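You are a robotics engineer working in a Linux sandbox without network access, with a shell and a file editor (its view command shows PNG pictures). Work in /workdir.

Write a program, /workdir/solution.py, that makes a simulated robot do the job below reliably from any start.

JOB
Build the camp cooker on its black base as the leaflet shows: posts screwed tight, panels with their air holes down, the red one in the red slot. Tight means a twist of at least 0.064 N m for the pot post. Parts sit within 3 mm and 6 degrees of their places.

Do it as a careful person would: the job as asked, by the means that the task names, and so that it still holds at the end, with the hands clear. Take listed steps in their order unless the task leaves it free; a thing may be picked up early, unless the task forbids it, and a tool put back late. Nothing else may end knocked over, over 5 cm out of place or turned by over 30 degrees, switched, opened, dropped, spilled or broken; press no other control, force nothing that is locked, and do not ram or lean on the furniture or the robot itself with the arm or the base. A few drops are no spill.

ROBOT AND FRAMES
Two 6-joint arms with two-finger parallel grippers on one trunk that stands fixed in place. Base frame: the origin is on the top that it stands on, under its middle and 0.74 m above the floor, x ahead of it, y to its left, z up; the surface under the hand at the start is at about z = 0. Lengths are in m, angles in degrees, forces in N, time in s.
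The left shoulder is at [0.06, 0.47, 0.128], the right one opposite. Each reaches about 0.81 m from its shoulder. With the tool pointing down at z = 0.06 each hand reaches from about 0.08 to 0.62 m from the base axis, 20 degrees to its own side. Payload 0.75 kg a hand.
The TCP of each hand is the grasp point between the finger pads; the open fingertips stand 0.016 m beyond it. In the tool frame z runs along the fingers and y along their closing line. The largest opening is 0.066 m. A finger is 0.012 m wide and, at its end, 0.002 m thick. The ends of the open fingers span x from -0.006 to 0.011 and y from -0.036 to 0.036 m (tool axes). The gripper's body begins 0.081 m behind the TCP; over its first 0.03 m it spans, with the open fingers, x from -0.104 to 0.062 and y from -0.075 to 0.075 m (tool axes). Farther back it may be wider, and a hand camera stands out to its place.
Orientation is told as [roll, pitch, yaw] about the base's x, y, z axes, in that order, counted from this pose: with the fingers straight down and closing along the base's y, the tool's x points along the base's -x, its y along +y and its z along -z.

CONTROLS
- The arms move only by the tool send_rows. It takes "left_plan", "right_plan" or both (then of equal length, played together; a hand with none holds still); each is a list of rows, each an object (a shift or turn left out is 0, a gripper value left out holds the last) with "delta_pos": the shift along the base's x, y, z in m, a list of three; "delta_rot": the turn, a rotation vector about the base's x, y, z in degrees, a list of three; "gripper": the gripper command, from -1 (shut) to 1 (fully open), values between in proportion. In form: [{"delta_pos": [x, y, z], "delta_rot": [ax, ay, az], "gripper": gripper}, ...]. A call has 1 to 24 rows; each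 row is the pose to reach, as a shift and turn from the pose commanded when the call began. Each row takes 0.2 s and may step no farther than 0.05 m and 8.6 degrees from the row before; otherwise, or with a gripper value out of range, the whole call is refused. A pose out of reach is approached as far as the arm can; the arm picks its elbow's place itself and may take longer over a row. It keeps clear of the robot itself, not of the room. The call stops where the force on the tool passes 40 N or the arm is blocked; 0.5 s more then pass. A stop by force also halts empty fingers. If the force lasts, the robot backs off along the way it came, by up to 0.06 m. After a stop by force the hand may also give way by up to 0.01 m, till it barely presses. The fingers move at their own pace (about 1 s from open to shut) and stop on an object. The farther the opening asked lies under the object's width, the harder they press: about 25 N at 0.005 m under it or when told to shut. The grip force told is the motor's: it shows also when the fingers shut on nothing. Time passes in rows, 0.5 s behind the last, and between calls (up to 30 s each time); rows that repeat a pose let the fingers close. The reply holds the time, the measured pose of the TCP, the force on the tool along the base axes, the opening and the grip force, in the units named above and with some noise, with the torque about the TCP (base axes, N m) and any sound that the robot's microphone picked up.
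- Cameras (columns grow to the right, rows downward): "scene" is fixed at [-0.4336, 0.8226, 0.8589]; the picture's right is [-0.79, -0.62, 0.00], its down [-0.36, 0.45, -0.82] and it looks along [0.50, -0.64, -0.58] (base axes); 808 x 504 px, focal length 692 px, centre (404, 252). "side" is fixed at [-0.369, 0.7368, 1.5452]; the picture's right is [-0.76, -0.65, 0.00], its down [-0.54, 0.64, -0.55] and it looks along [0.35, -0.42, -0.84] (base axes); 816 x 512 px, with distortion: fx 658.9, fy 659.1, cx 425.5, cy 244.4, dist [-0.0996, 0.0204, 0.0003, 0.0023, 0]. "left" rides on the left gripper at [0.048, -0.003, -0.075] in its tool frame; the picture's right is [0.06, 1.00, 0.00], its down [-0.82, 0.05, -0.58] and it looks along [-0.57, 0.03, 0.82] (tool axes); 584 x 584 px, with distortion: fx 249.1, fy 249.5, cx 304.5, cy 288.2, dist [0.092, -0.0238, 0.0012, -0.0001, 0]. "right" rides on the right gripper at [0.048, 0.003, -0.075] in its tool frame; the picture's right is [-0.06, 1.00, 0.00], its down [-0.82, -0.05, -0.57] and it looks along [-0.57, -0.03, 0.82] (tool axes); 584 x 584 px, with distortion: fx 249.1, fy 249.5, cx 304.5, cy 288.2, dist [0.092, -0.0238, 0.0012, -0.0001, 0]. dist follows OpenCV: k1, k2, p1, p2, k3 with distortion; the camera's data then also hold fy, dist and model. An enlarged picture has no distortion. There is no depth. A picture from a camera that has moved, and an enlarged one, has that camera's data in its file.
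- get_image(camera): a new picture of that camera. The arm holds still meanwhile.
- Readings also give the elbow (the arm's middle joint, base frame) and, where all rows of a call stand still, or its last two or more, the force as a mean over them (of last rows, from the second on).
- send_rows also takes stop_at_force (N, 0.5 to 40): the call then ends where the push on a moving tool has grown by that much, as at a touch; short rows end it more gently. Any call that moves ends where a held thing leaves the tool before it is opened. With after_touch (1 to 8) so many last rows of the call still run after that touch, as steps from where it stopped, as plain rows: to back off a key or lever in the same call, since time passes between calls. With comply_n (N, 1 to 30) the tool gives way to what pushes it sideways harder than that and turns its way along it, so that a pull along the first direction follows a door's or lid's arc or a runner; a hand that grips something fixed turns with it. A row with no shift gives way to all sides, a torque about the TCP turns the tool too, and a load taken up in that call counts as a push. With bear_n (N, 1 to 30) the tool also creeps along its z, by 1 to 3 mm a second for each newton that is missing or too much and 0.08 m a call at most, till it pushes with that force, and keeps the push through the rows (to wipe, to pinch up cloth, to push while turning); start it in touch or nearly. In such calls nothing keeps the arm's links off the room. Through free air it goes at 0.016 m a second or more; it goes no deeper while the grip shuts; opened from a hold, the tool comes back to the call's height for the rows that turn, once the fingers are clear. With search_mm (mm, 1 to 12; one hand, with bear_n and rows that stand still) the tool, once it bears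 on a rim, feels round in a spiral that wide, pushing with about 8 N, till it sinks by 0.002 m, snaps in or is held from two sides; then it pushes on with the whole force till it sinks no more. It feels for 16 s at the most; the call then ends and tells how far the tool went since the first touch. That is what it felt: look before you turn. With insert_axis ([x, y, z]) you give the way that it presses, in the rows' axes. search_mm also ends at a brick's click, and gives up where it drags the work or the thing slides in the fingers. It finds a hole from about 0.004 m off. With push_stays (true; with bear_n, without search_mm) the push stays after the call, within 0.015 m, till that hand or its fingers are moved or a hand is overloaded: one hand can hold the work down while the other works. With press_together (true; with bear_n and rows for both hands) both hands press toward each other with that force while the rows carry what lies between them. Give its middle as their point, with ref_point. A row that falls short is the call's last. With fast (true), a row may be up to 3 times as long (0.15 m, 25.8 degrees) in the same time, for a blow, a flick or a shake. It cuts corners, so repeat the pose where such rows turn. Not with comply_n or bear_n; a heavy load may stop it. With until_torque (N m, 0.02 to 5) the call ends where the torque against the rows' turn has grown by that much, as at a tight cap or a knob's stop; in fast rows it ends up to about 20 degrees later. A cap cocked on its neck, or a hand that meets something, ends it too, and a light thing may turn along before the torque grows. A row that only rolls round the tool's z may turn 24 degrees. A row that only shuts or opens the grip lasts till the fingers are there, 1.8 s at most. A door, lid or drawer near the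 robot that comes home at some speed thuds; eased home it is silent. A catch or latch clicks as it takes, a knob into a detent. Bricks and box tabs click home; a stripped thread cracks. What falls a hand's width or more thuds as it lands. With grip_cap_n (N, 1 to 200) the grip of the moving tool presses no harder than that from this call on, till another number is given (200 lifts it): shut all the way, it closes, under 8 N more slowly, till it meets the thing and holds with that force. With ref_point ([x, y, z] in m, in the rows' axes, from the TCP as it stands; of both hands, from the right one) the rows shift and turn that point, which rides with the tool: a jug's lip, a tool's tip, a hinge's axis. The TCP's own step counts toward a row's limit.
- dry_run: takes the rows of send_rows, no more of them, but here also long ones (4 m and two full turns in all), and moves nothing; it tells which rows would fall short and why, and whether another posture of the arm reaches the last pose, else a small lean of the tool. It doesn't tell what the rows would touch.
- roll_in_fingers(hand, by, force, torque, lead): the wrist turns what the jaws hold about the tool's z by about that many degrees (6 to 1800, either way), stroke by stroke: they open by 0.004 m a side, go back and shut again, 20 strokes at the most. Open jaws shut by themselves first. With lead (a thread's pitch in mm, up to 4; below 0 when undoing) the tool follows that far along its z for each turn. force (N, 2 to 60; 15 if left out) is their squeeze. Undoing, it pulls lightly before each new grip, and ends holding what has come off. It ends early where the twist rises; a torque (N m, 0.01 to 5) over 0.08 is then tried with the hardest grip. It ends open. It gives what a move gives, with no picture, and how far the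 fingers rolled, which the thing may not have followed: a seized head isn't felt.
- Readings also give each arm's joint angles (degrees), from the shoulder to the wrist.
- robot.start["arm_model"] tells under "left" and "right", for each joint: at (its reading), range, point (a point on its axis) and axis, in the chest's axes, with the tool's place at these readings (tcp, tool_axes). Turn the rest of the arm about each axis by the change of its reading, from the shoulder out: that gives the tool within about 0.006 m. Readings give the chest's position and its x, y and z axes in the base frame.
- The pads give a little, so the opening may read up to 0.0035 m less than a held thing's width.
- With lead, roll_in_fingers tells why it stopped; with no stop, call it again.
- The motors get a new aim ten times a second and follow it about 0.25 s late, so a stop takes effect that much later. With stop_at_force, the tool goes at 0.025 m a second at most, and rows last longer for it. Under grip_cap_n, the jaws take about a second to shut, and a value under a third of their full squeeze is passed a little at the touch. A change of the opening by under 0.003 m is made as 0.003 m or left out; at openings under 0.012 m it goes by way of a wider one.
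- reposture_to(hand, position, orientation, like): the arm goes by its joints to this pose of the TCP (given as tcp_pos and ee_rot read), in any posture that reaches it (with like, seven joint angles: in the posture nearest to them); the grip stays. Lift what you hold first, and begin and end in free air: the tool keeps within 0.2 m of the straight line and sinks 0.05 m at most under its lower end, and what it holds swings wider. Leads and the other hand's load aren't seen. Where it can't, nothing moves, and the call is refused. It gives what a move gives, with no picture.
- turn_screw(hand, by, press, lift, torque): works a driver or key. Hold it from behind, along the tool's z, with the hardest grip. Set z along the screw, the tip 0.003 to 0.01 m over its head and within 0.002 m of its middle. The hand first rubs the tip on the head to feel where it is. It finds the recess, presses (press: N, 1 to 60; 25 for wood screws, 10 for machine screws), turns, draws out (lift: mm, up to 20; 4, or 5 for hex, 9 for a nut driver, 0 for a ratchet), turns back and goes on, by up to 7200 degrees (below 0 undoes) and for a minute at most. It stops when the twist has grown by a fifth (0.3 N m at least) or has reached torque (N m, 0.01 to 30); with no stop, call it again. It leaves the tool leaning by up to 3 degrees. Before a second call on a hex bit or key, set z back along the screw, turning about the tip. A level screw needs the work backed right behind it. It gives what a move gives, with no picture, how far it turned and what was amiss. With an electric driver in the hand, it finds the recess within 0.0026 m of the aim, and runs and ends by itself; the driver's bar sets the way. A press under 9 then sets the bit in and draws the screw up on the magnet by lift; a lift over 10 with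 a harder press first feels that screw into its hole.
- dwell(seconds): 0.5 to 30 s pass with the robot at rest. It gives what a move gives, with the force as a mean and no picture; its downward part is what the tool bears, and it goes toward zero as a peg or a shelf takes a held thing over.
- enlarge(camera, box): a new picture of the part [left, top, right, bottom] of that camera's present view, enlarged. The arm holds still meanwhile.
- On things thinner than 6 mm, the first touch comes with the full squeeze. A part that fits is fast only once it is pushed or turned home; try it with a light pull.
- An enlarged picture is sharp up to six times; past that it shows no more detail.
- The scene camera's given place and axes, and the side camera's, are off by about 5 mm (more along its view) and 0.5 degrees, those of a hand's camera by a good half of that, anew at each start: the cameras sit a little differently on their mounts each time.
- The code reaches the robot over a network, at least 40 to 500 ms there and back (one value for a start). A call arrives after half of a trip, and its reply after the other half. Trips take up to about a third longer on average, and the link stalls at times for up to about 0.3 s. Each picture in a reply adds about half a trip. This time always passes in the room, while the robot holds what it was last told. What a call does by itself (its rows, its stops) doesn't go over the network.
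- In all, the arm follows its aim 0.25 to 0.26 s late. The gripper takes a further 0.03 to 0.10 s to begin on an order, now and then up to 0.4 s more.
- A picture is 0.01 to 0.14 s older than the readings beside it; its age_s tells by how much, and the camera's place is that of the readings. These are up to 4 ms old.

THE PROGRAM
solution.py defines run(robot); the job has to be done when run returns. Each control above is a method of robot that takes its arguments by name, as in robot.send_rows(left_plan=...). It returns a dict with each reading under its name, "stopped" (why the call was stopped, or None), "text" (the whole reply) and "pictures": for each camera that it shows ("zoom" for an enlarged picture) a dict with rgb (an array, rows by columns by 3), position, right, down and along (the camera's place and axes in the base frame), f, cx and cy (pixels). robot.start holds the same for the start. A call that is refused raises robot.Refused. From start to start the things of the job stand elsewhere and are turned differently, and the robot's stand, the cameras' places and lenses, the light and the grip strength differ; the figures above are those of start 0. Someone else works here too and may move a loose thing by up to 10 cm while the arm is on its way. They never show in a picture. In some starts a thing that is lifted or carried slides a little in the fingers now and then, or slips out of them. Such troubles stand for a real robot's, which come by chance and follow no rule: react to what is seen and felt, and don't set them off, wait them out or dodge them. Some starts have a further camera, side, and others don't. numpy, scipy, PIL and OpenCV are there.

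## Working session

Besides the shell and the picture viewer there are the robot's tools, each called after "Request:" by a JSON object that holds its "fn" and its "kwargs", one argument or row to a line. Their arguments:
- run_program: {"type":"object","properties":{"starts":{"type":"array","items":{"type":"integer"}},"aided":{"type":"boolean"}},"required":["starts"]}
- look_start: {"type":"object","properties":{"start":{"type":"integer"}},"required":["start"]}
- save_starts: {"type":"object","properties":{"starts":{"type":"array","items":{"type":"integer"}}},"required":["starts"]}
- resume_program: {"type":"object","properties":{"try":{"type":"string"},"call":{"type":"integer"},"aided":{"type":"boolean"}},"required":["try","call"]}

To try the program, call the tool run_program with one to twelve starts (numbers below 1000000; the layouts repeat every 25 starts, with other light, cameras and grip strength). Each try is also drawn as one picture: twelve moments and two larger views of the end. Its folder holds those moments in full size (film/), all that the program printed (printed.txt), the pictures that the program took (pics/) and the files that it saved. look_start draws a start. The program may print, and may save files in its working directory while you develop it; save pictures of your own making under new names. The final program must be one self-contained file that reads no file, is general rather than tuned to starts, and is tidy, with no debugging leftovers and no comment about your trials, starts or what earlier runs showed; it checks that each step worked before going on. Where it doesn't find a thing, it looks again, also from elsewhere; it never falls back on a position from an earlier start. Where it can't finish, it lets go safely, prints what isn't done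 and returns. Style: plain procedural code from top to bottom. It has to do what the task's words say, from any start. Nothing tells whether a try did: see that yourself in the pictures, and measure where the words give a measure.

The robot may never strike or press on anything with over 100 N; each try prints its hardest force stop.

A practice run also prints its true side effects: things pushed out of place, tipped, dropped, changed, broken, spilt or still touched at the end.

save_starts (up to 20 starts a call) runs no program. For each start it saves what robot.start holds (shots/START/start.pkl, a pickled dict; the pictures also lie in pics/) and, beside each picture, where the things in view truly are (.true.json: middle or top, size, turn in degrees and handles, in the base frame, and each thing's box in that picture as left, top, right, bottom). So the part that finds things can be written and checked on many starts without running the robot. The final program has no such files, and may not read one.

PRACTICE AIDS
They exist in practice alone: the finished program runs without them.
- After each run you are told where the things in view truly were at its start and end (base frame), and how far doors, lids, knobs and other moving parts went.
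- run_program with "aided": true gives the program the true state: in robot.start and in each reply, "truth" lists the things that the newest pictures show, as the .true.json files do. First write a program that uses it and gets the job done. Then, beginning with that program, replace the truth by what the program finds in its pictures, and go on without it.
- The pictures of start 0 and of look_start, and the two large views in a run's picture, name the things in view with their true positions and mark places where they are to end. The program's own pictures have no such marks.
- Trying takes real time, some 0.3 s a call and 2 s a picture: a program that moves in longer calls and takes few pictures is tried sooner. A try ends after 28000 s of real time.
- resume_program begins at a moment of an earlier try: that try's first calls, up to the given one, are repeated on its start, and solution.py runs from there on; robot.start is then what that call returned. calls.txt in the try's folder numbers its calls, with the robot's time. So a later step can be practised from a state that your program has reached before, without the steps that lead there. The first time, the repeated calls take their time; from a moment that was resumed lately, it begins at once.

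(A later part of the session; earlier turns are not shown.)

```bash
cd /workdir && ls -la . src dev && wc -l src/*.py && cat dev/build.sh dev/x3.py dev/wrap.py
```

```text
.:
total 104
drwxr-xr-x  9 agent agent  4096 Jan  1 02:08 .
drwxr-xr-x 22 root  root   4096 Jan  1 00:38 ..
drwxr-xr-x  2 agent agent  4096 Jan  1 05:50 dev
drwxr-xr-x  2 agent agent  4096 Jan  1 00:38 pics
drwxr-xr-x 31 agent agent  4096 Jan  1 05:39 runs
drwxr-xr-x 27 agent agent  4096 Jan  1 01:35 shots
-rw-r--r--  1 agent agent 66689 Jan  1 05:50 solution.py
drwxr-xr-x  2 agent agent  4096 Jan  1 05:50 src
drwxr-xr-x  3 agent agent  4096 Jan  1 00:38 start0
drwxr-xr-x  2 agent agent  4096 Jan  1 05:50 tmp

dev:
total 240
drwxr-xr-x 2 agent agent  4096 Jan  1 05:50 .
drwxr-xr-x 9 agent agent  4096 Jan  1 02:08 ..
-rwxr-xr-x 1 agent agent   624 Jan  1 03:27 build.sh
-rw-r--r-- 1 agent agent 66689 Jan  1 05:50 core.py
-rw-r--r-- 1 agent agent  1714 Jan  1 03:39 droop.py
-rw-r--r-- 1 agent agent  1384 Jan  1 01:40 e1.py
-rw-r--r-- 1 agent agent  1725 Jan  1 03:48 e10.py
-rw-r--r-- 1 agent agent  2713 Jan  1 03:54 e11.py
-rw-r--r-- 1 agent agent  2821 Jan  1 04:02 e12.py
-rw-r--r-- 1 agent agent  3600 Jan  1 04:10 e13.py
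-rw-r--r-- 1 agent agent  3168 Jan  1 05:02 e14.py
-rw-r--r-- 1 agent agent  3346 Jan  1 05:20 e15.py
-rw-r--r-- 1 agent agent  4674 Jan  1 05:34 e16.py
-rw-r--r-- 1 agent agent   623 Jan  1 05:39 e17.py
-rw-r--r-- 1 agent agent  1757 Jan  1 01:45 e2.py
-rw-r--r-- 1 agent agent  1073 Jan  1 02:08 e3.py
-rw-r--r-- 1 agent agent  1939 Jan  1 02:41 e4.py
-rw-r--r-- 1 agent agent  1447 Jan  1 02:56 e5.py
-rw-r--r-- 1 agent agent  1614 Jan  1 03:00 e6.py
-rw-r--r-- 1 agent agent   904 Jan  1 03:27 e7.py
-rw-r--r-- 1 agent agent  2495 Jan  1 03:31 e8.py
-rw-r--r-- 1 agent agent  3154 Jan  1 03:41 e9.py
-rw-r--r-- 1 agent agent  2248 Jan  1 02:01 fitarm.py
-rw-r--r-- 1 agent agent  2156 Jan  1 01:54 fitbase.py
-rw-r--r-- 1 agent agent  1465 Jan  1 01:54 fitbase2.py
-rw-r--r-- 1 agent agent   753 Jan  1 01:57 fitbase3.py
-rw-r--r-- 1 agent agent  3484 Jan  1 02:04 fitfing.py
-rw-r--r-- 1 agent agent   533 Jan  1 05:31 fits.py
-rw-r--r-- 1 agent agent  5035 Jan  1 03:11 geo.py
-rw-r--r-- 1 agent agent  1589 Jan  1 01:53 kin.py
-rw-r--r-- 1 agent agent  1497 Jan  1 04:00 off.py
-rw-r--r-- 1 agent agent  2350 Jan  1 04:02 planchk.py
-rwxr-xr-x 1 agent agent   258 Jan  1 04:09 pr.sh
-rw-r--r-- 1 agent agent   929 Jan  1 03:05 replay.py
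-rw-r--r-- 1 agent agent  6611 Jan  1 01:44 vis0.py
-rw-r--r-- 1 agent agent  4794 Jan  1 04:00 wrap.py
-rw-r--r-- 1 agent agent  1266 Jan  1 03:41 x1.py
-rw-r--r-- 1 agent agent  2503 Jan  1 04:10 x2.py
-rw-r--r-- 1 agent agent  3549 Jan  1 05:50 x3.py
-rw-r--r-- 1 agent agent  2367 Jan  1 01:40 xlib.py

src:
total 92
drwxr-xr-x 2 agent agent  4096 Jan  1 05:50 .
drwxr-xr-x 9 agent agent  4096 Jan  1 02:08 ..
-rw-r--r-- 1 agent agent   655 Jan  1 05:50 00_head.py
-rw-r--r-- 1 agent agent  2220 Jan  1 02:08 10_geom.py
-rw-r--r-- 1 agent agent 10453 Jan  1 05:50 20_arm.py
-rw-r--r-- 1 agent agent 15402 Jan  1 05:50 30_see.py
-rw-r--r-- 1 agent agent  7482 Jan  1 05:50 40_cal.py
-rw-r--r-- 1 agent agent  8086 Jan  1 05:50 50_plan.py
-rw-r--r-- 1 agent agent  5571 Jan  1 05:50 55_find.py
-rw-r--r-- 1 agent agent  8873 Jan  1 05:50 60_move.py
-rw-r--r-- 1 agent agent  4735 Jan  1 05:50 70_job.py
-rw-r--r-- 1 agent agent  3219 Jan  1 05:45 parts.py
   30 src/00_head.py
   81 src/10_geom.py
  219 src/20_arm.py
  304 src/30_see.py
  151 src/40_cal.py
  147 src/50_plan.py
  110 src/55_find.py
  201 src/60_move.py
  113 src/70_job.py
   52 src/parts.py
 1408 total
#!/bin/bash
# usage: build.sh [experiment [checkpoint]]  -> solution.py
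cd /workdir
python3 - "$@" <<'Q'
import sys,glob,os,base64,zlib
parts=sorted(glob.glob('src/[0-9]*.py'))
t=''.join(open(f).read() for f in parts)
t=t.replace('#PARTS\n',open('src/parts.py').read())
open('dev/core.py','w').write(t)
if len(sys.argv)>1:
    t+='\nCK=%r\n'%(base64.b64encode(zlib.compress(open(sys.argv[2],'rb').read())).decode() if len(sys.argv)>2 else None)
    t+=open('dev/wrap.py').read()+open(sys.argv[1]).read()
open('solution.py','w').write(t.rstrip()+'\n')
Q
python3 -c "import ast;ast.parse(open('/workdir/solution.py').read())"
# ---- whole-job tracing
import builtins
TR=open('trace.txt','w')
def print(*a,**k):
    k.pop('file',None); builtins.print(*a,**k,file=TR,flush=True)
def say(*a): print(*a); builtins.print(*a)
def now(): return f'c{cell.robot.n} t{cell.reading["clock"]:.0f}'
def F(x): return '['+' '.join(f'{v:.1f}' for v in x)+']'
def _wrap(name,after=None,before=None):
    f=globals()[name]
    def g(*a,**k):
        if before: before(*a,**k)
        r=f(*a,**k)
        if after: after(r,*a,**k)
        return r
    globals()[name]=g
def _moved(tag):
    def h(r,arm,goal,*a,**k):
        p=a[0] if tag=='settle' and a else PAD
        print(f'   {tag:6s} {now()} off',F(-err(arm,goal,p)),'z %.1f'%(true_tool(arm)[2,3]*1e3),'F',F(arm.force))
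    return h
_wrap('creep',_moved('creep')); _wrap('settle',_moved('settle'))
_wrap('set_opening',lambda r,arm,w,**k: print(f'   grip   {now()} {w*1e3:.0f} -> {arm.opening*1e3:.1f} {cell.reading[arm.hand+"_finger_force"]}N'))
_wrap('roll_to',lambda r,arm,part,roll,*a,**k: print(f'   roll   {now()} to {roll/DEG:.0f} at {arm.joints[5]*arm.clockwise/DEG:.0f} off',F(-err(arm,screwing_grip(arm,part,arm.joints[5]*arm.clockwise),PAD)),f'open {arm.opening*1e3:.1f} F',F(arm.force),'Mz',cell.reading[arm.hand+'_moment'][2]))
_wrap('take',before=lambda plan,part: print(f' take {part.thing.name} {now()} {plan.arm.hand} cost {plan.cost:.1f} at',F(plan.start[:3,3]*1e3),'grip',F(apply(plan.grip,PAD)*1e3),f'lean {180-tilt_of(plan.grip)/DEG:.0f}'))
_wrap('put',before=lambda plan,part: print(f' put {now()}',F(plan.seat[:3,3]*1e3)))
_wrap('release',before=lambda plan,part: print(f' release {now()}'))
_wrap('look_for',before=lambda part,spot: say(f' look_for {part.thing.name} {now()}',spot),after=lambda r,part,spot: say('   found',F(part.pose[:3,3]*1e3),f'tilt {tilt_of(part.pose)/DEG:.0f}'))
_wrap('off_seat',lambda r,thing,pose,seat: print(f'   off_seat beside {r[0]*1e3:.1f} above {r[1]*1e3:.1f} tilt {tilt_of(pose)/DEG:.1f}'))
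_wrap('is_seated',lambda r,arm,part,seat: (print(f' seated {r} {now()}'),rel(part.thing,seat)))
_wrap('examine',lambda r,views,thing,pose: print(f'   examine {thing.name} {r[0]:.2f}',F(r[1][:3,3]*1e3)))
NAMES={'pot post':POST,'priming pan':PAN,'red can stove':STOVE,'copper filler cover':COVER,'pot ring':RING,'tall windscreen panel':TALL_PANEL,'low windscreen panel':RED_PANEL,'blue brew pot':POT,'blue brew lid':LID}
def rel(name,seat):
    b=[t for t in cell.robot.truth or [] if t['name']=='cooker base']
    if not b: return
    B=shift(*b[0]['centre'][:2],MAT)@spin((b[0]['yaw']+90)*DEG); T=[t for t in cell.robot.truth if NAMES.get(t['name']) is name]
    if T:
        t=min(T,key=lambda t:norm(apply(inv(B),t['centre'])[:2]-seat[:2,3])); print('   TRUTH',name.name,F((apply(inv(B),t['centre'])-seat[:3,3]-[0,0,t['size'][2]/2])*1e3),'yaw',t['yaw'],'tilt',t['tilt'],'base',b[0]['centre'],b[0]['yaw'],'panels',[x['tilt'] for x in cell.robot.truth if 'panel' in x['name'] and x['foot_top_z'][0]>0.015])
def body(robot):
    k=0
    try:
        if CK: k=restore(robot)['k']
        else:
            prepare(robot); say('missing',[p.thing.name for p in cell.parts if p.pose is None]); checkpoint('00',k=0)
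        while k<min(len(STEPS),LAST):
            print('==',STEPS[k][0],now()); STEPS[k][1](*STEPS[k][2:]); k+=1; checkpoint('%02d'%k,k=k)
    except (Trouble,robot.Refused) as e:
        say('STOPPED at',k,STEPS[k][0],now(),repr(e)); traceback.print_exc(file=TR); return
    for arm in cell.arms: park(arm)
    say('finished',now())
LAST=99
def run(robot): dev_run(robot,body)
# ======== development wrapper
import pickle, time, os, traceback
np.set_printoptions(precision=2,suppress=True,linewidth=220)
S6=np.array([1e3,1e3,1e3,57.296,57.296,57.296])
LOG=[]; TRUTH={}; NFIT=[0]; DEV=SimpleNamespace(draw=True,save=True,nview=0)
class Proxy:
    def __init__(s,r): s._r=r; s.start=r.start; s.Refused=r.Refused; s.n=0; s.truth=r.start.get('truth')
    def __getattr__(s,name):
        def f(**k):
            r=getattr(s._r,name)(**k); s.n+=1
            if r.get('truth') is not None: s.truth=r['truth']
            LOG.append(dict(n=s.n,name=name,args=k,r={a:b for a,b in r.items() if a!='pictures'}))
            ex=[t for t in r['text'].split('\n') if t.split(':')[0] not in r and 'times;' not in t and t!='taken']
            if ex or r['stopped']: print(f'   [{s.n} {name}]',r['stopped'],ex)
            return r
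        return f
def truth(name,near=None):
    T=[t for t in cell.robot.truth or [] if name in t['name']]
    if near is not None: T=sorted(T,key=lambda t:norm(np.array(t['centre'])-near))[:1]
    return [(t['centre'],t['yaw'],t['tilt']) for t in T]
T0={}
def to_world(p):
    b=T0['cooker base'][0]; return apply(cell.base@inv(shift(b['centre'][0],b['centre'][1],MAT)@spin((b['yaw']+90)*DEG)),p)
def calib_report(arm):
    u=arm.unknowns; print(arm.hand,'base',untwist(cell.base)*S6,'stand',u[:6]*S6,'zero',u[6:12]/DEG,'sag',u[12:18]/DEG,'mount',u[18:]*S6)
    R=np.array([untwist(inv(s.base)@inv(true_tool(arm,s.joints)@true_mount(arm))@cell.base)*S6 for s in arm.sightings])
    print('   n',len(R),'res rms',np.sqrt((R**2).mean(0)),'max',abs(R).max(0))
def packview(v): return dict(hand=v.arm.hand,joints=v.joints,opening=v.opening,dist=v.dist,fx=v.fx,fy=v.fy,cx=v.cx,cy=v.cy,tool=v.tool,camera=v.camera,id=v.id,parts=[(p.thing.name,pose_of(p)) for p in cell.parts])
VIEWS={}; FITS=[]
_mv=make_view
def make_view(arm,picture):
    v=_mv(arm,picture); DEV.nview+=1; v.id=DEV.nview; v.rgb=picture['rgb']; v.call=cell.robot.n; VIEWS[v.id]=dict(packview(v),call=v.call,truth=cell.robot.truth,base=cell.base)
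    if DEV.save: cv2.imwrite(f'v{v.id:03d}.png',picture['rgb'][:,:,::-1])
    return v
def overlay(v,thing,pose,img=None,col=(0,255,0)):
    img=v.rgb[:,:,::-1].copy() if img is None else img; E=showing(v,thing,pose)
    if len(E):
        for u in edge_spots(v,pose,E)[0]: cv2.circle(img,(int(u[0]*16),int(u[1]*16)),18,col,-1,cv2.LINE_AA,4)
    return img
_fp=fit_pose
def fit_pose(views,thing,pose,doubt,reaches=(8,5,3,2),prior=None,**k):
    f=_fp(views,thing,pose,doubt,reaches,prior,**k); NFIT[0]+=1
    FITS.append(dict(n=NFIT[0],views=[packview(v) for v in views],pivot=k.get('pivot'),thing=thing.name,pose0=pose,prior=prior,doubt=doubt,pose=f.pose,share=f.share,count=f.count))
    if DEV.draw: print(f'      fit{NFIT[0]} c{cell.robot.n} v{[v.id for v in views]} {thing.name} share {f.share:.2f} n {f.count} at',f.pose[:3,3]*1e3,f'tilt {tilt_of(f.pose)/DEG:.1f} d',gap(pose if prior is None else prior,f.pose)*S6)
    return f
def dev_run(robot,body):
    t0=time.time(); c0=time.process_time()
    for t in robot.start.get('truth') or []: T0.setdefault(t['name'],[]).append(t)
    try: body(Proxy(robot))
    except Exception: traceback.print_exc(file=__import__('sys').stdout)
    print('real',round(time.time()-t0),'cpu',round(time.process_time()-c0))
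    pickle.dump(dict(log=LOG,views=VIEWS,fits=FITS,extra=getattr(DEV,'extra',None),start={a:b for a,b in robot.start.items() if a!='pictures'}),open('log.pkl','wb'))
def checkpoint(name,**more):
    keep={k:v for k,v in vars(cell).items() if k not in('robot','reading')}
    for a in cell.arms: a.lens.rgb=None; a.lens.slopes={}; a.lens.image=np.zeros(a.lens.image.shape[:2]+(0,),np.float32)
    class P(pickle.Pickler):
        def persistent_id(s,o):
            if isinstance(o,SimpleNamespace) and hasattr(o,'edges') and hasattr(o,'hulls'): return o.name
    with open(f'ck_{name}.pkl','wb') as f: P(f).dump(dict(cell=keep,n=cell.robot.n,T0=T0,more=more,nview=DEV.nview))
    print(f'## checkpoint {name} at call {cell.robot.n} clock {cell.reading["clock"]}')
def restore(robot):
    import base64,io,zlib
    class U(pickle.Unpickler):
        def persistent_load(s,n): return [t for t in globals().values() if isinstance(t,SimpleNamespace) and hasattr(t,'hulls') and t.name==n][0]
    d=U(io.BytesIO(zlib.decompress(base64.b64decode(CK)))).load()
    vars(cell).update(d['cell']); cell.robot=robot; robot.n=d['n']; T0.clear(); T0.update(d['T0']); DEV.nview=d['nview']; take_reading(robot.start)
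    return d['more']
def state(arm,tag=''):
    T=true_tool(arm); print(f'  {tag} c{cell.robot.n} t{cell.reading["clock"]} {arm.hand} at',T[:3,3]*1e3,'open',round(arm.opening*1e3,1),'grip',cell.reading[arm.hand+'_finger_force'],'F',arm.force,'M',cell.reading[arm.hand+'_moment'])
```

```bash
cd /workdir && cat src/00_head.py src/10_geom.py src/20_arm.py
```

```text
"""Builds the camp cooker with two soft arms, guided by the hand cameras."""
from types import SimpleNamespace

import cv2
import numpy as np
from numpy.linalg import inv, norm
from scipy.spatial import ConvexHull
from scipy.spatial.transform import Rotation

MM = 0.001
DEG = np.pi / 180
FINGERS_DOWN = np.diag([-1.0, 1.0, -1.0])
JOINTS = [0, 1, 3, 4, 5, 6]
WIDEST = 0.066
TIP = 0.0166
PAD = np.array([0.003, 0, 0.010])
MAT = 0.009
TRUNK = 0.05

cell = SimpleNamespace()


class Trouble(Exception):
    """A step did not work."""


class Lost(Trouble):
    """A part is not where it was: somebody has moved it, or it has slipped out of the fingers."""


# ---------------------------------------------------------------- geometry


def turn(vector):
    """Rotation matrix of a rotation vector."""
    return cv2.Rodrigues(np.array(vector, float))[0]


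def frame(rotation=None, origin=(0, 0, 0)):
    pose = np.eye(4)
    pose[:3, 3] = origin
    if rotation is not None:
        pose[:3, :3] = rotation
    return pose


def shift(x=0.0, y=0.0, z=0.0):
    return frame(origin=(x, y, z))


def spin(angle):
    """A turn about z."""
    return frame(turn([0, 0, angle]))


def twist(six):
    return frame(turn(six[3:]), six[:3])


def untwist(pose):
    return np.r_[pose[:3, 3], Rotation.from_matrix(pose[:3, :3]).as_rotvec()]


def gap(pose, goal):
    """Shift and turn, about the world's axes, that lead from pose to goal."""
    return np.r_[goal[:3, 3] - pose[:3, 3], Rotation.from_matrix(goal[:3, :3] @ pose[:3, :3].T).as_rotvec()]


def apply(pose, points):
    return np.asarray(points) @ pose[:3, :3].T + pose[:3, 3]


def unit(vector):
    return vector / (norm(vector, axis=-1, keepdims=True) + 1e-12)


def wrap(angle, period=2 * np.pi):
    return (angle + period / 2) % period - period / 2


def bearing(vector):
    return np.arctan2(vector[1], vector[0])


def tilt_of(pose):
    return np.arccos(np.clip(pose[2, 2], -1, 1))


def spread(*values):
    """Six standard deviations from millimetres and degrees, given as (shift, turn) or all six."""
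    values = np.repeat(values, 6 // len(values))
    return values * [MM, MM, MM, DEG, DEG, DEG]


def righted(pose, axis=(0, 0, 1)):
    """The pose turned the shortest way, about its origin, so that its z lies along the axis."""
    cross = np.cross(pose[:3, 2], axis)
    angle = np.arctan2(norm(cross), pose[:3, 2] @ axis)
    return frame(turn(unit(cross) * angle) @ pose[:3, :3], pose[:3, 3])


def hand_pose(point, heading, lean=0.0, bank=0.0):
    """Fingers down, the camera looking toward the heading; lean swings the fingertips that way."""
    return frame(turn([0, 0, heading]) @ turn([0, -lean, 0]) @ turn([bank, 0, 0]) @ FINGERS_DOWN, point)


def jacobian(function, x):
    value = function(x)
    return value, np.array([(function(x + 1e-5 * e) - value) / 1e-5 for e in np.eye(len(x))]).T


# ---------------------------------------------------------------- the arms

# Unknowns of an arm: its stand (6), joint zeros (6), sag under weight (6), camera mount (6).
UNKNOWN_SPREAD = np.r_[spread(4, 4, 4, 0.8, 0.8, 1.0), np.array([1.5, 1, 1, 3, 3, 4]) * DEG,
                       np.array([0.001, 0.15, 0.25, 0.8, 0.8, 0.001]) * DEG, spread(3, 0.25)]
# How far a motor's aim has to lead its joint before the joint moves.
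STICTION = np.array([0.25, 0.62, 0.3, 0.05, 0.03, 0.2]) * DEG
# How far a joint hangs behind its motor's aim for each newton metre of weight.
DROOP = np.array([0, 0.18, 0.13, 0.8, 0.8, 0]) * DEG


def reported_tool(reading, hand):
    rotation = Rotation.from_euler("xyz", reading[hand + "_ee_rot"], degrees=True).as_matrix()
    return frame(rotation @ FINGERS_DOWN, reading[hand + "_tcp_pos"])


def reported_camera(picture):
    axes = Rotation.from_matrix(np.c_[picture["right"], picture["down"], picture["along"]])
    return frame(axes.as_matrix(), picture["position"])


def new_arm(start, hand):
    model = start["arm_model"][hand]
    chest = np.array(start["chest position"])
    tool_axes = Rotation.from_matrix(np.array(model["tool_axes"]).T).as_matrix()
    arm = SimpleNamespace(
        hand=hand, zero=np.radians(model["at"])[JOINTS], limits=np.radians(model["range"])[JOINTS],
        points=np.array(model["point"])[JOINTS] + chest, axes=unit(np.array(model["axis"])[JOINTS]),
        tool_at_zero=frame(tool_axes, model["tcp"] + chest), unknowns=np.zeros(24), sightings=[],
        doubt=UNKNOWN_SPREAD.copy(), mount_seen=None, mount=inv(reported_tool(start, hand)) @ reported_camera(start["pictures"][hand]))
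    arm.shoulder, arm.clockwise = arm.points[1], np.sign(arm.axes[5] @ tool_axes[:, 2])
    arm.joints, arm.lead, arm.bias = arm.zero.copy(), np.zeros(6), np.zeros(6)
    level = frame(FINGERS_DOWN, chain(arm, aim_for(arm, arm.joints))[0][:3, 3])
    arm.aim = solve_joints(arm, level, arm.joints, nominal=True)
    return arm


def chain(arm, joints):
    """Nominal tool pose, with every joint's axis and a point on it."""
    pose, axes, points = np.eye(4), [], []
    for axis, point, angle in zip(arm.axes, arm.points, joints - arm.zero):
        axes.append(pose[:3, :3] @ axis)
        points.append(apply(pose, point))
        rotation = turn(axis * angle)
        pose = pose @ frame(rotation, point - rotation @ point)
    return pose @ arm.tool_at_zero, np.array(axes), np.array(points)


def motion_matrix(arm, joints, point=None):
    """Shift of a point riding on the tool, and the tool's turn, per turn of each joint."""
    pose, axes, points = chain(arm, joints)
    return np.r_[np.cross(axes, (pose[:3, 3] if point is None else point) - points).T, axes.T]


def weight_torques(arm, joints):
    pose, axes, points = chain(arm, joints)
    links = [(1, 8.0, (points[1] + points[2]) / 2), (2, 7.0, (points[2] + points[4]) / 2),
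             (5, 9.0, apply(pose, [0, 0, -0.12]))]
    torques = np.zeros(6)
    for last, weight, centre in links:
        lever = centre - points
        torques[:last + 1] += (weight * (axes[:, 1] * lever[:, 0] - axes[:, 0] * lever[:, 1]))[:last + 1]
    return torques


def true_tool(arm, joints=None, unknowns=None, torques=None):
    """Where the tool really is at these motor angles."""
    joints = arm.joints if joints is None else joints
    unknowns = arm.unknowns if unknowns is None else unknowns
    torques = weight_torques(arm, joints) if torques is None else torques
    stand = shift(*arm.shoulder) @ twist(unknowns[:6]) @ shift(*-arm.shoulder)
    return stand @ chain(arm, joints + unknowns[6:12] + unknowns[12:18] * torques)[0]


def true_mount(arm, unknowns=None):
    return twist((arm.unknowns if unknowns is None else unknowns)[18:]) @ arm.mount


def solve_joints(arm, goal, joints, nominal=False):
    """Motor angles that bring the tool to the goal, or None."""
    joints = np.array(joints, float)
    for _ in range(30):
        error = gap(chain(arm, joints)[0] if nominal else true_tool(arm, joints), goal)
        if np.abs(error).max() < 1e-5:
            return joints
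        step = np.linalg.solve(motion_matrix(arm, joints), error)
        joints += step * min(1.0, 0.4 / np.abs(step).max())
    return None


def has_room(arm, joints, elbow):
    """Whether every joint is clear of its stops, and the elbow bent by so many degrees and not swung far out."""
    low, high = arm.limits.T + np.array([[5, 45, elbow - 2, 5, 4, 6], [-5, -4, -10, -5, -4, -6]]) * DEG
    if joints is None or np.any(joints < low) or np.any(joints > high):
        return False
    return abs(chain(arm, joints)[2][2, 1]) < abs(arm.shoulder[1]) + 0.115


def posture(arm, goal, elbow=19):
    """Motor angles for the goal, or None."""
    outward = bearing(goal[:3, 3] - goal[:3, 2] * 0.2 - arm.shoulder)
    guess = np.array([0, 20, 65, 0, 95, 0]) * DEG
    guess[0] = arm.zero[0] + arm.axes[0, 2] * wrap(outward - bearing(arm.points[4] - arm.shoulder))
    pose, axes, _ = chain(arm, guess)
    guess[5] = wrap(gap(pose, righted(goal, pose[:3, 2]))[3:] @ axes[5])
    joints = solve_joints(arm, goal, guess)
    if joints is not None:
        joints[5] = wrap(joints[5])
    return joints if has_room(arm, joints, elbow) else None


def take_reading(reading):
    """Notes a reply; the joints are taken from their own readings and the tool's pose together."""
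    cell.reading = reading
    for arm in cell.arms:
        rough = np.radians(reading[arm.hand + "_joint angles"])[JOINTS]
        weights = 1 / spread(0.07, 0.04)
        error = gap(chain(arm, rough)[0], reported_tool(reading, arm.hand))
        slopes = np.r_[weights[:, None] * motion_matrix(arm, rough), np.eye(6) / (0.06 * DEG)]
        arm.joints = rough + np.linalg.lstsq(slopes, np.r_[weights * error, np.zeros(6)], rcond=None)[0]
        arm.opening = reading[arm.hand + "_gripper_width"]
        arm.force = np.array(reading[arm.hand + "_contact_force"])


def aim_for(arm, joints):
    """What the motors have to be told for the joints to rest at these angles."""
    return joints - DROOP * weight_torques(arm, joints) + arm.lead + arm.bias


def send_path(arm, path, learn=1.0, **options):
    """Takes the joints along the path, leading each motor by its friction. Tells whether all rows ran."""
    aims, previous = [], arm.joints
    for joints in path:
        arm.lead = np.clip(arm.lead + STICTION * (joints - previous) / (0.04 * DEG), -STICTION, STICTION)
        aims.append(aim_for(arm, joints))
        previous = joints
    for first in range(0, len(aims), 24):
        origin, batch = chain(arm, arm.aim)[0], aims[first:first + 24]
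        steps = [gap(origin, chain(arm, aim)[0]) for aim in batch]
        rows = [{"delta_pos": s[:3].tolist(), "delta_rot": np.degrees(s[3:]).tolist()} for s in steps]
        reading = cell.robot.send_rows(**{arm.hand + "_plan": rows}, **options)
        take_reading(reading)
        arm.aim = batch[-1]
        if reading["stopped"]:
            resume_aim(arm, reading)
            return False
    arm.bias = arm.bias + learn * (path[-1] - arm.joints)
    return True


def resume_aim(arm, reading):
    """Works out where a stopped call has left the motors' aim."""
    arm.lead = np.zeros(6)
    if "measured" in reading["stopped"]:
        arm.bias = DROOP * weight_torques(arm, arm.joints)
    arm.aim = aim_for(arm, arm.joints)
    if "left the tool" in reading["stopped"]:
        raise Lost("a part slipped out of the %s hand" % arm.hand)


def straight_path(arm, start, goal, pace):
    """Motor angles along as straight a line of the tool as the arm allows, eased at both ends."""
    poses = [chain(arm, start + (goal - start) * t)[0] for t in np.linspace(0, 1, 5)]
    length, swing = sum(norm(gap(a, b).reshape(2, 3), axis=1) for a, b in zip(poses, poses[1:]))
    count = int(1.6 * max(length / pace, swing / (7 * DEG))) + 2
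    shares = 0.5 - 0.5 * np.cos(np.pi * np.arange(1, count + 1) / count)
    curved = start + (goal - start) * shares[:, None]
    for straightness in (1, 0.6, 0.3):
        path = []
        for t, joints in zip(shares, curved):
            pose = chain(arm, joints)[0]
            pose[:3, 3] += straightness * (poses[0][:3, 3] * (1 - t) + poses[-1][:3, 3] * t - pose[:3, 3])
            path.append(solve_joints(arm, pose, joints, nominal=True))
        if all(has_room(arm, joints, 16) for joints in path):
            return path
    return list(curved)


def travel(arm, *goals, pace=0.04):
    """Moves through the poses in free air, to within some millimetres."""
    path = [arm.joints]
    for goal in goals:
        joints = posture(arm, goal)
        if joints is None:
            raise Trouble("the %s hand cannot reach %s" % (arm.hand, goal[:3, 3].round(3)))
        path += straight_path(arm, path[-1], joints, pace)
    if not send_path(arm, path[1:]):
        raise Trouble("the %s hand was stopped on its way" % arm.hand)


def settle(arm, goal, point=PAD, within=1.2 * MM, tries=3):
    """Nudges the tool onto the goal in free air; a point riding on it counts most. The wrist does the finest part."""
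    weights = np.array([1, 1, 0.5, 0.06, 0.06, 0.04])
    for _ in range(tries):
        error = gap(true_tool(arm) @ shift(*point), goal @ shift(*point))
        if not within < norm(weights * error) < 0.015:
            break
        motion = motion_matrix(arm, arm.joints, apply(chain(arm, arm.joints)[0], point))
        step = np.linalg.solve(motion, error)
        free = np.abs(step) > np.array([0.08, 0.12, 0.12, 0, 0, 0]) * DEG
        step[~free] = 0
        step[free] = np.linalg.lstsq(weights[:, None] * motion[:, free], weights * error, rcond=None)[0]
        send_path(arm, [arm.joints + step * share for share in (0.6, 1)], np.array([1, 1, 1, 0.6, 0.5, 0.8]) * free)


def creep(arm, goal, learn=1.0, pace=0.005, **options):
    """A slow, straight move near things. Tells whether it ran to its end."""
    joints = solve_joints(arm, goal, arm.joints)
    if not has_room(arm, joints, 14):
        raise Trouble("the %s hand cannot reach %s" % (arm.hand, goal[:3, 3].round(3)))
    return send_path(arm, straight_path(arm, arm.joints, joints, pace), learn, **options)


def set_opening(arm, width, **options):
    """Opens or shuts the fingers and waits for them."""
    row = {"gripper": float(np.clip(2 * width / WIDEST - 1, -1, 1))}
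    take_reading(cell.robot.send_rows(**{arm.hand + "_plan": [row, row, row]}, **options))
```

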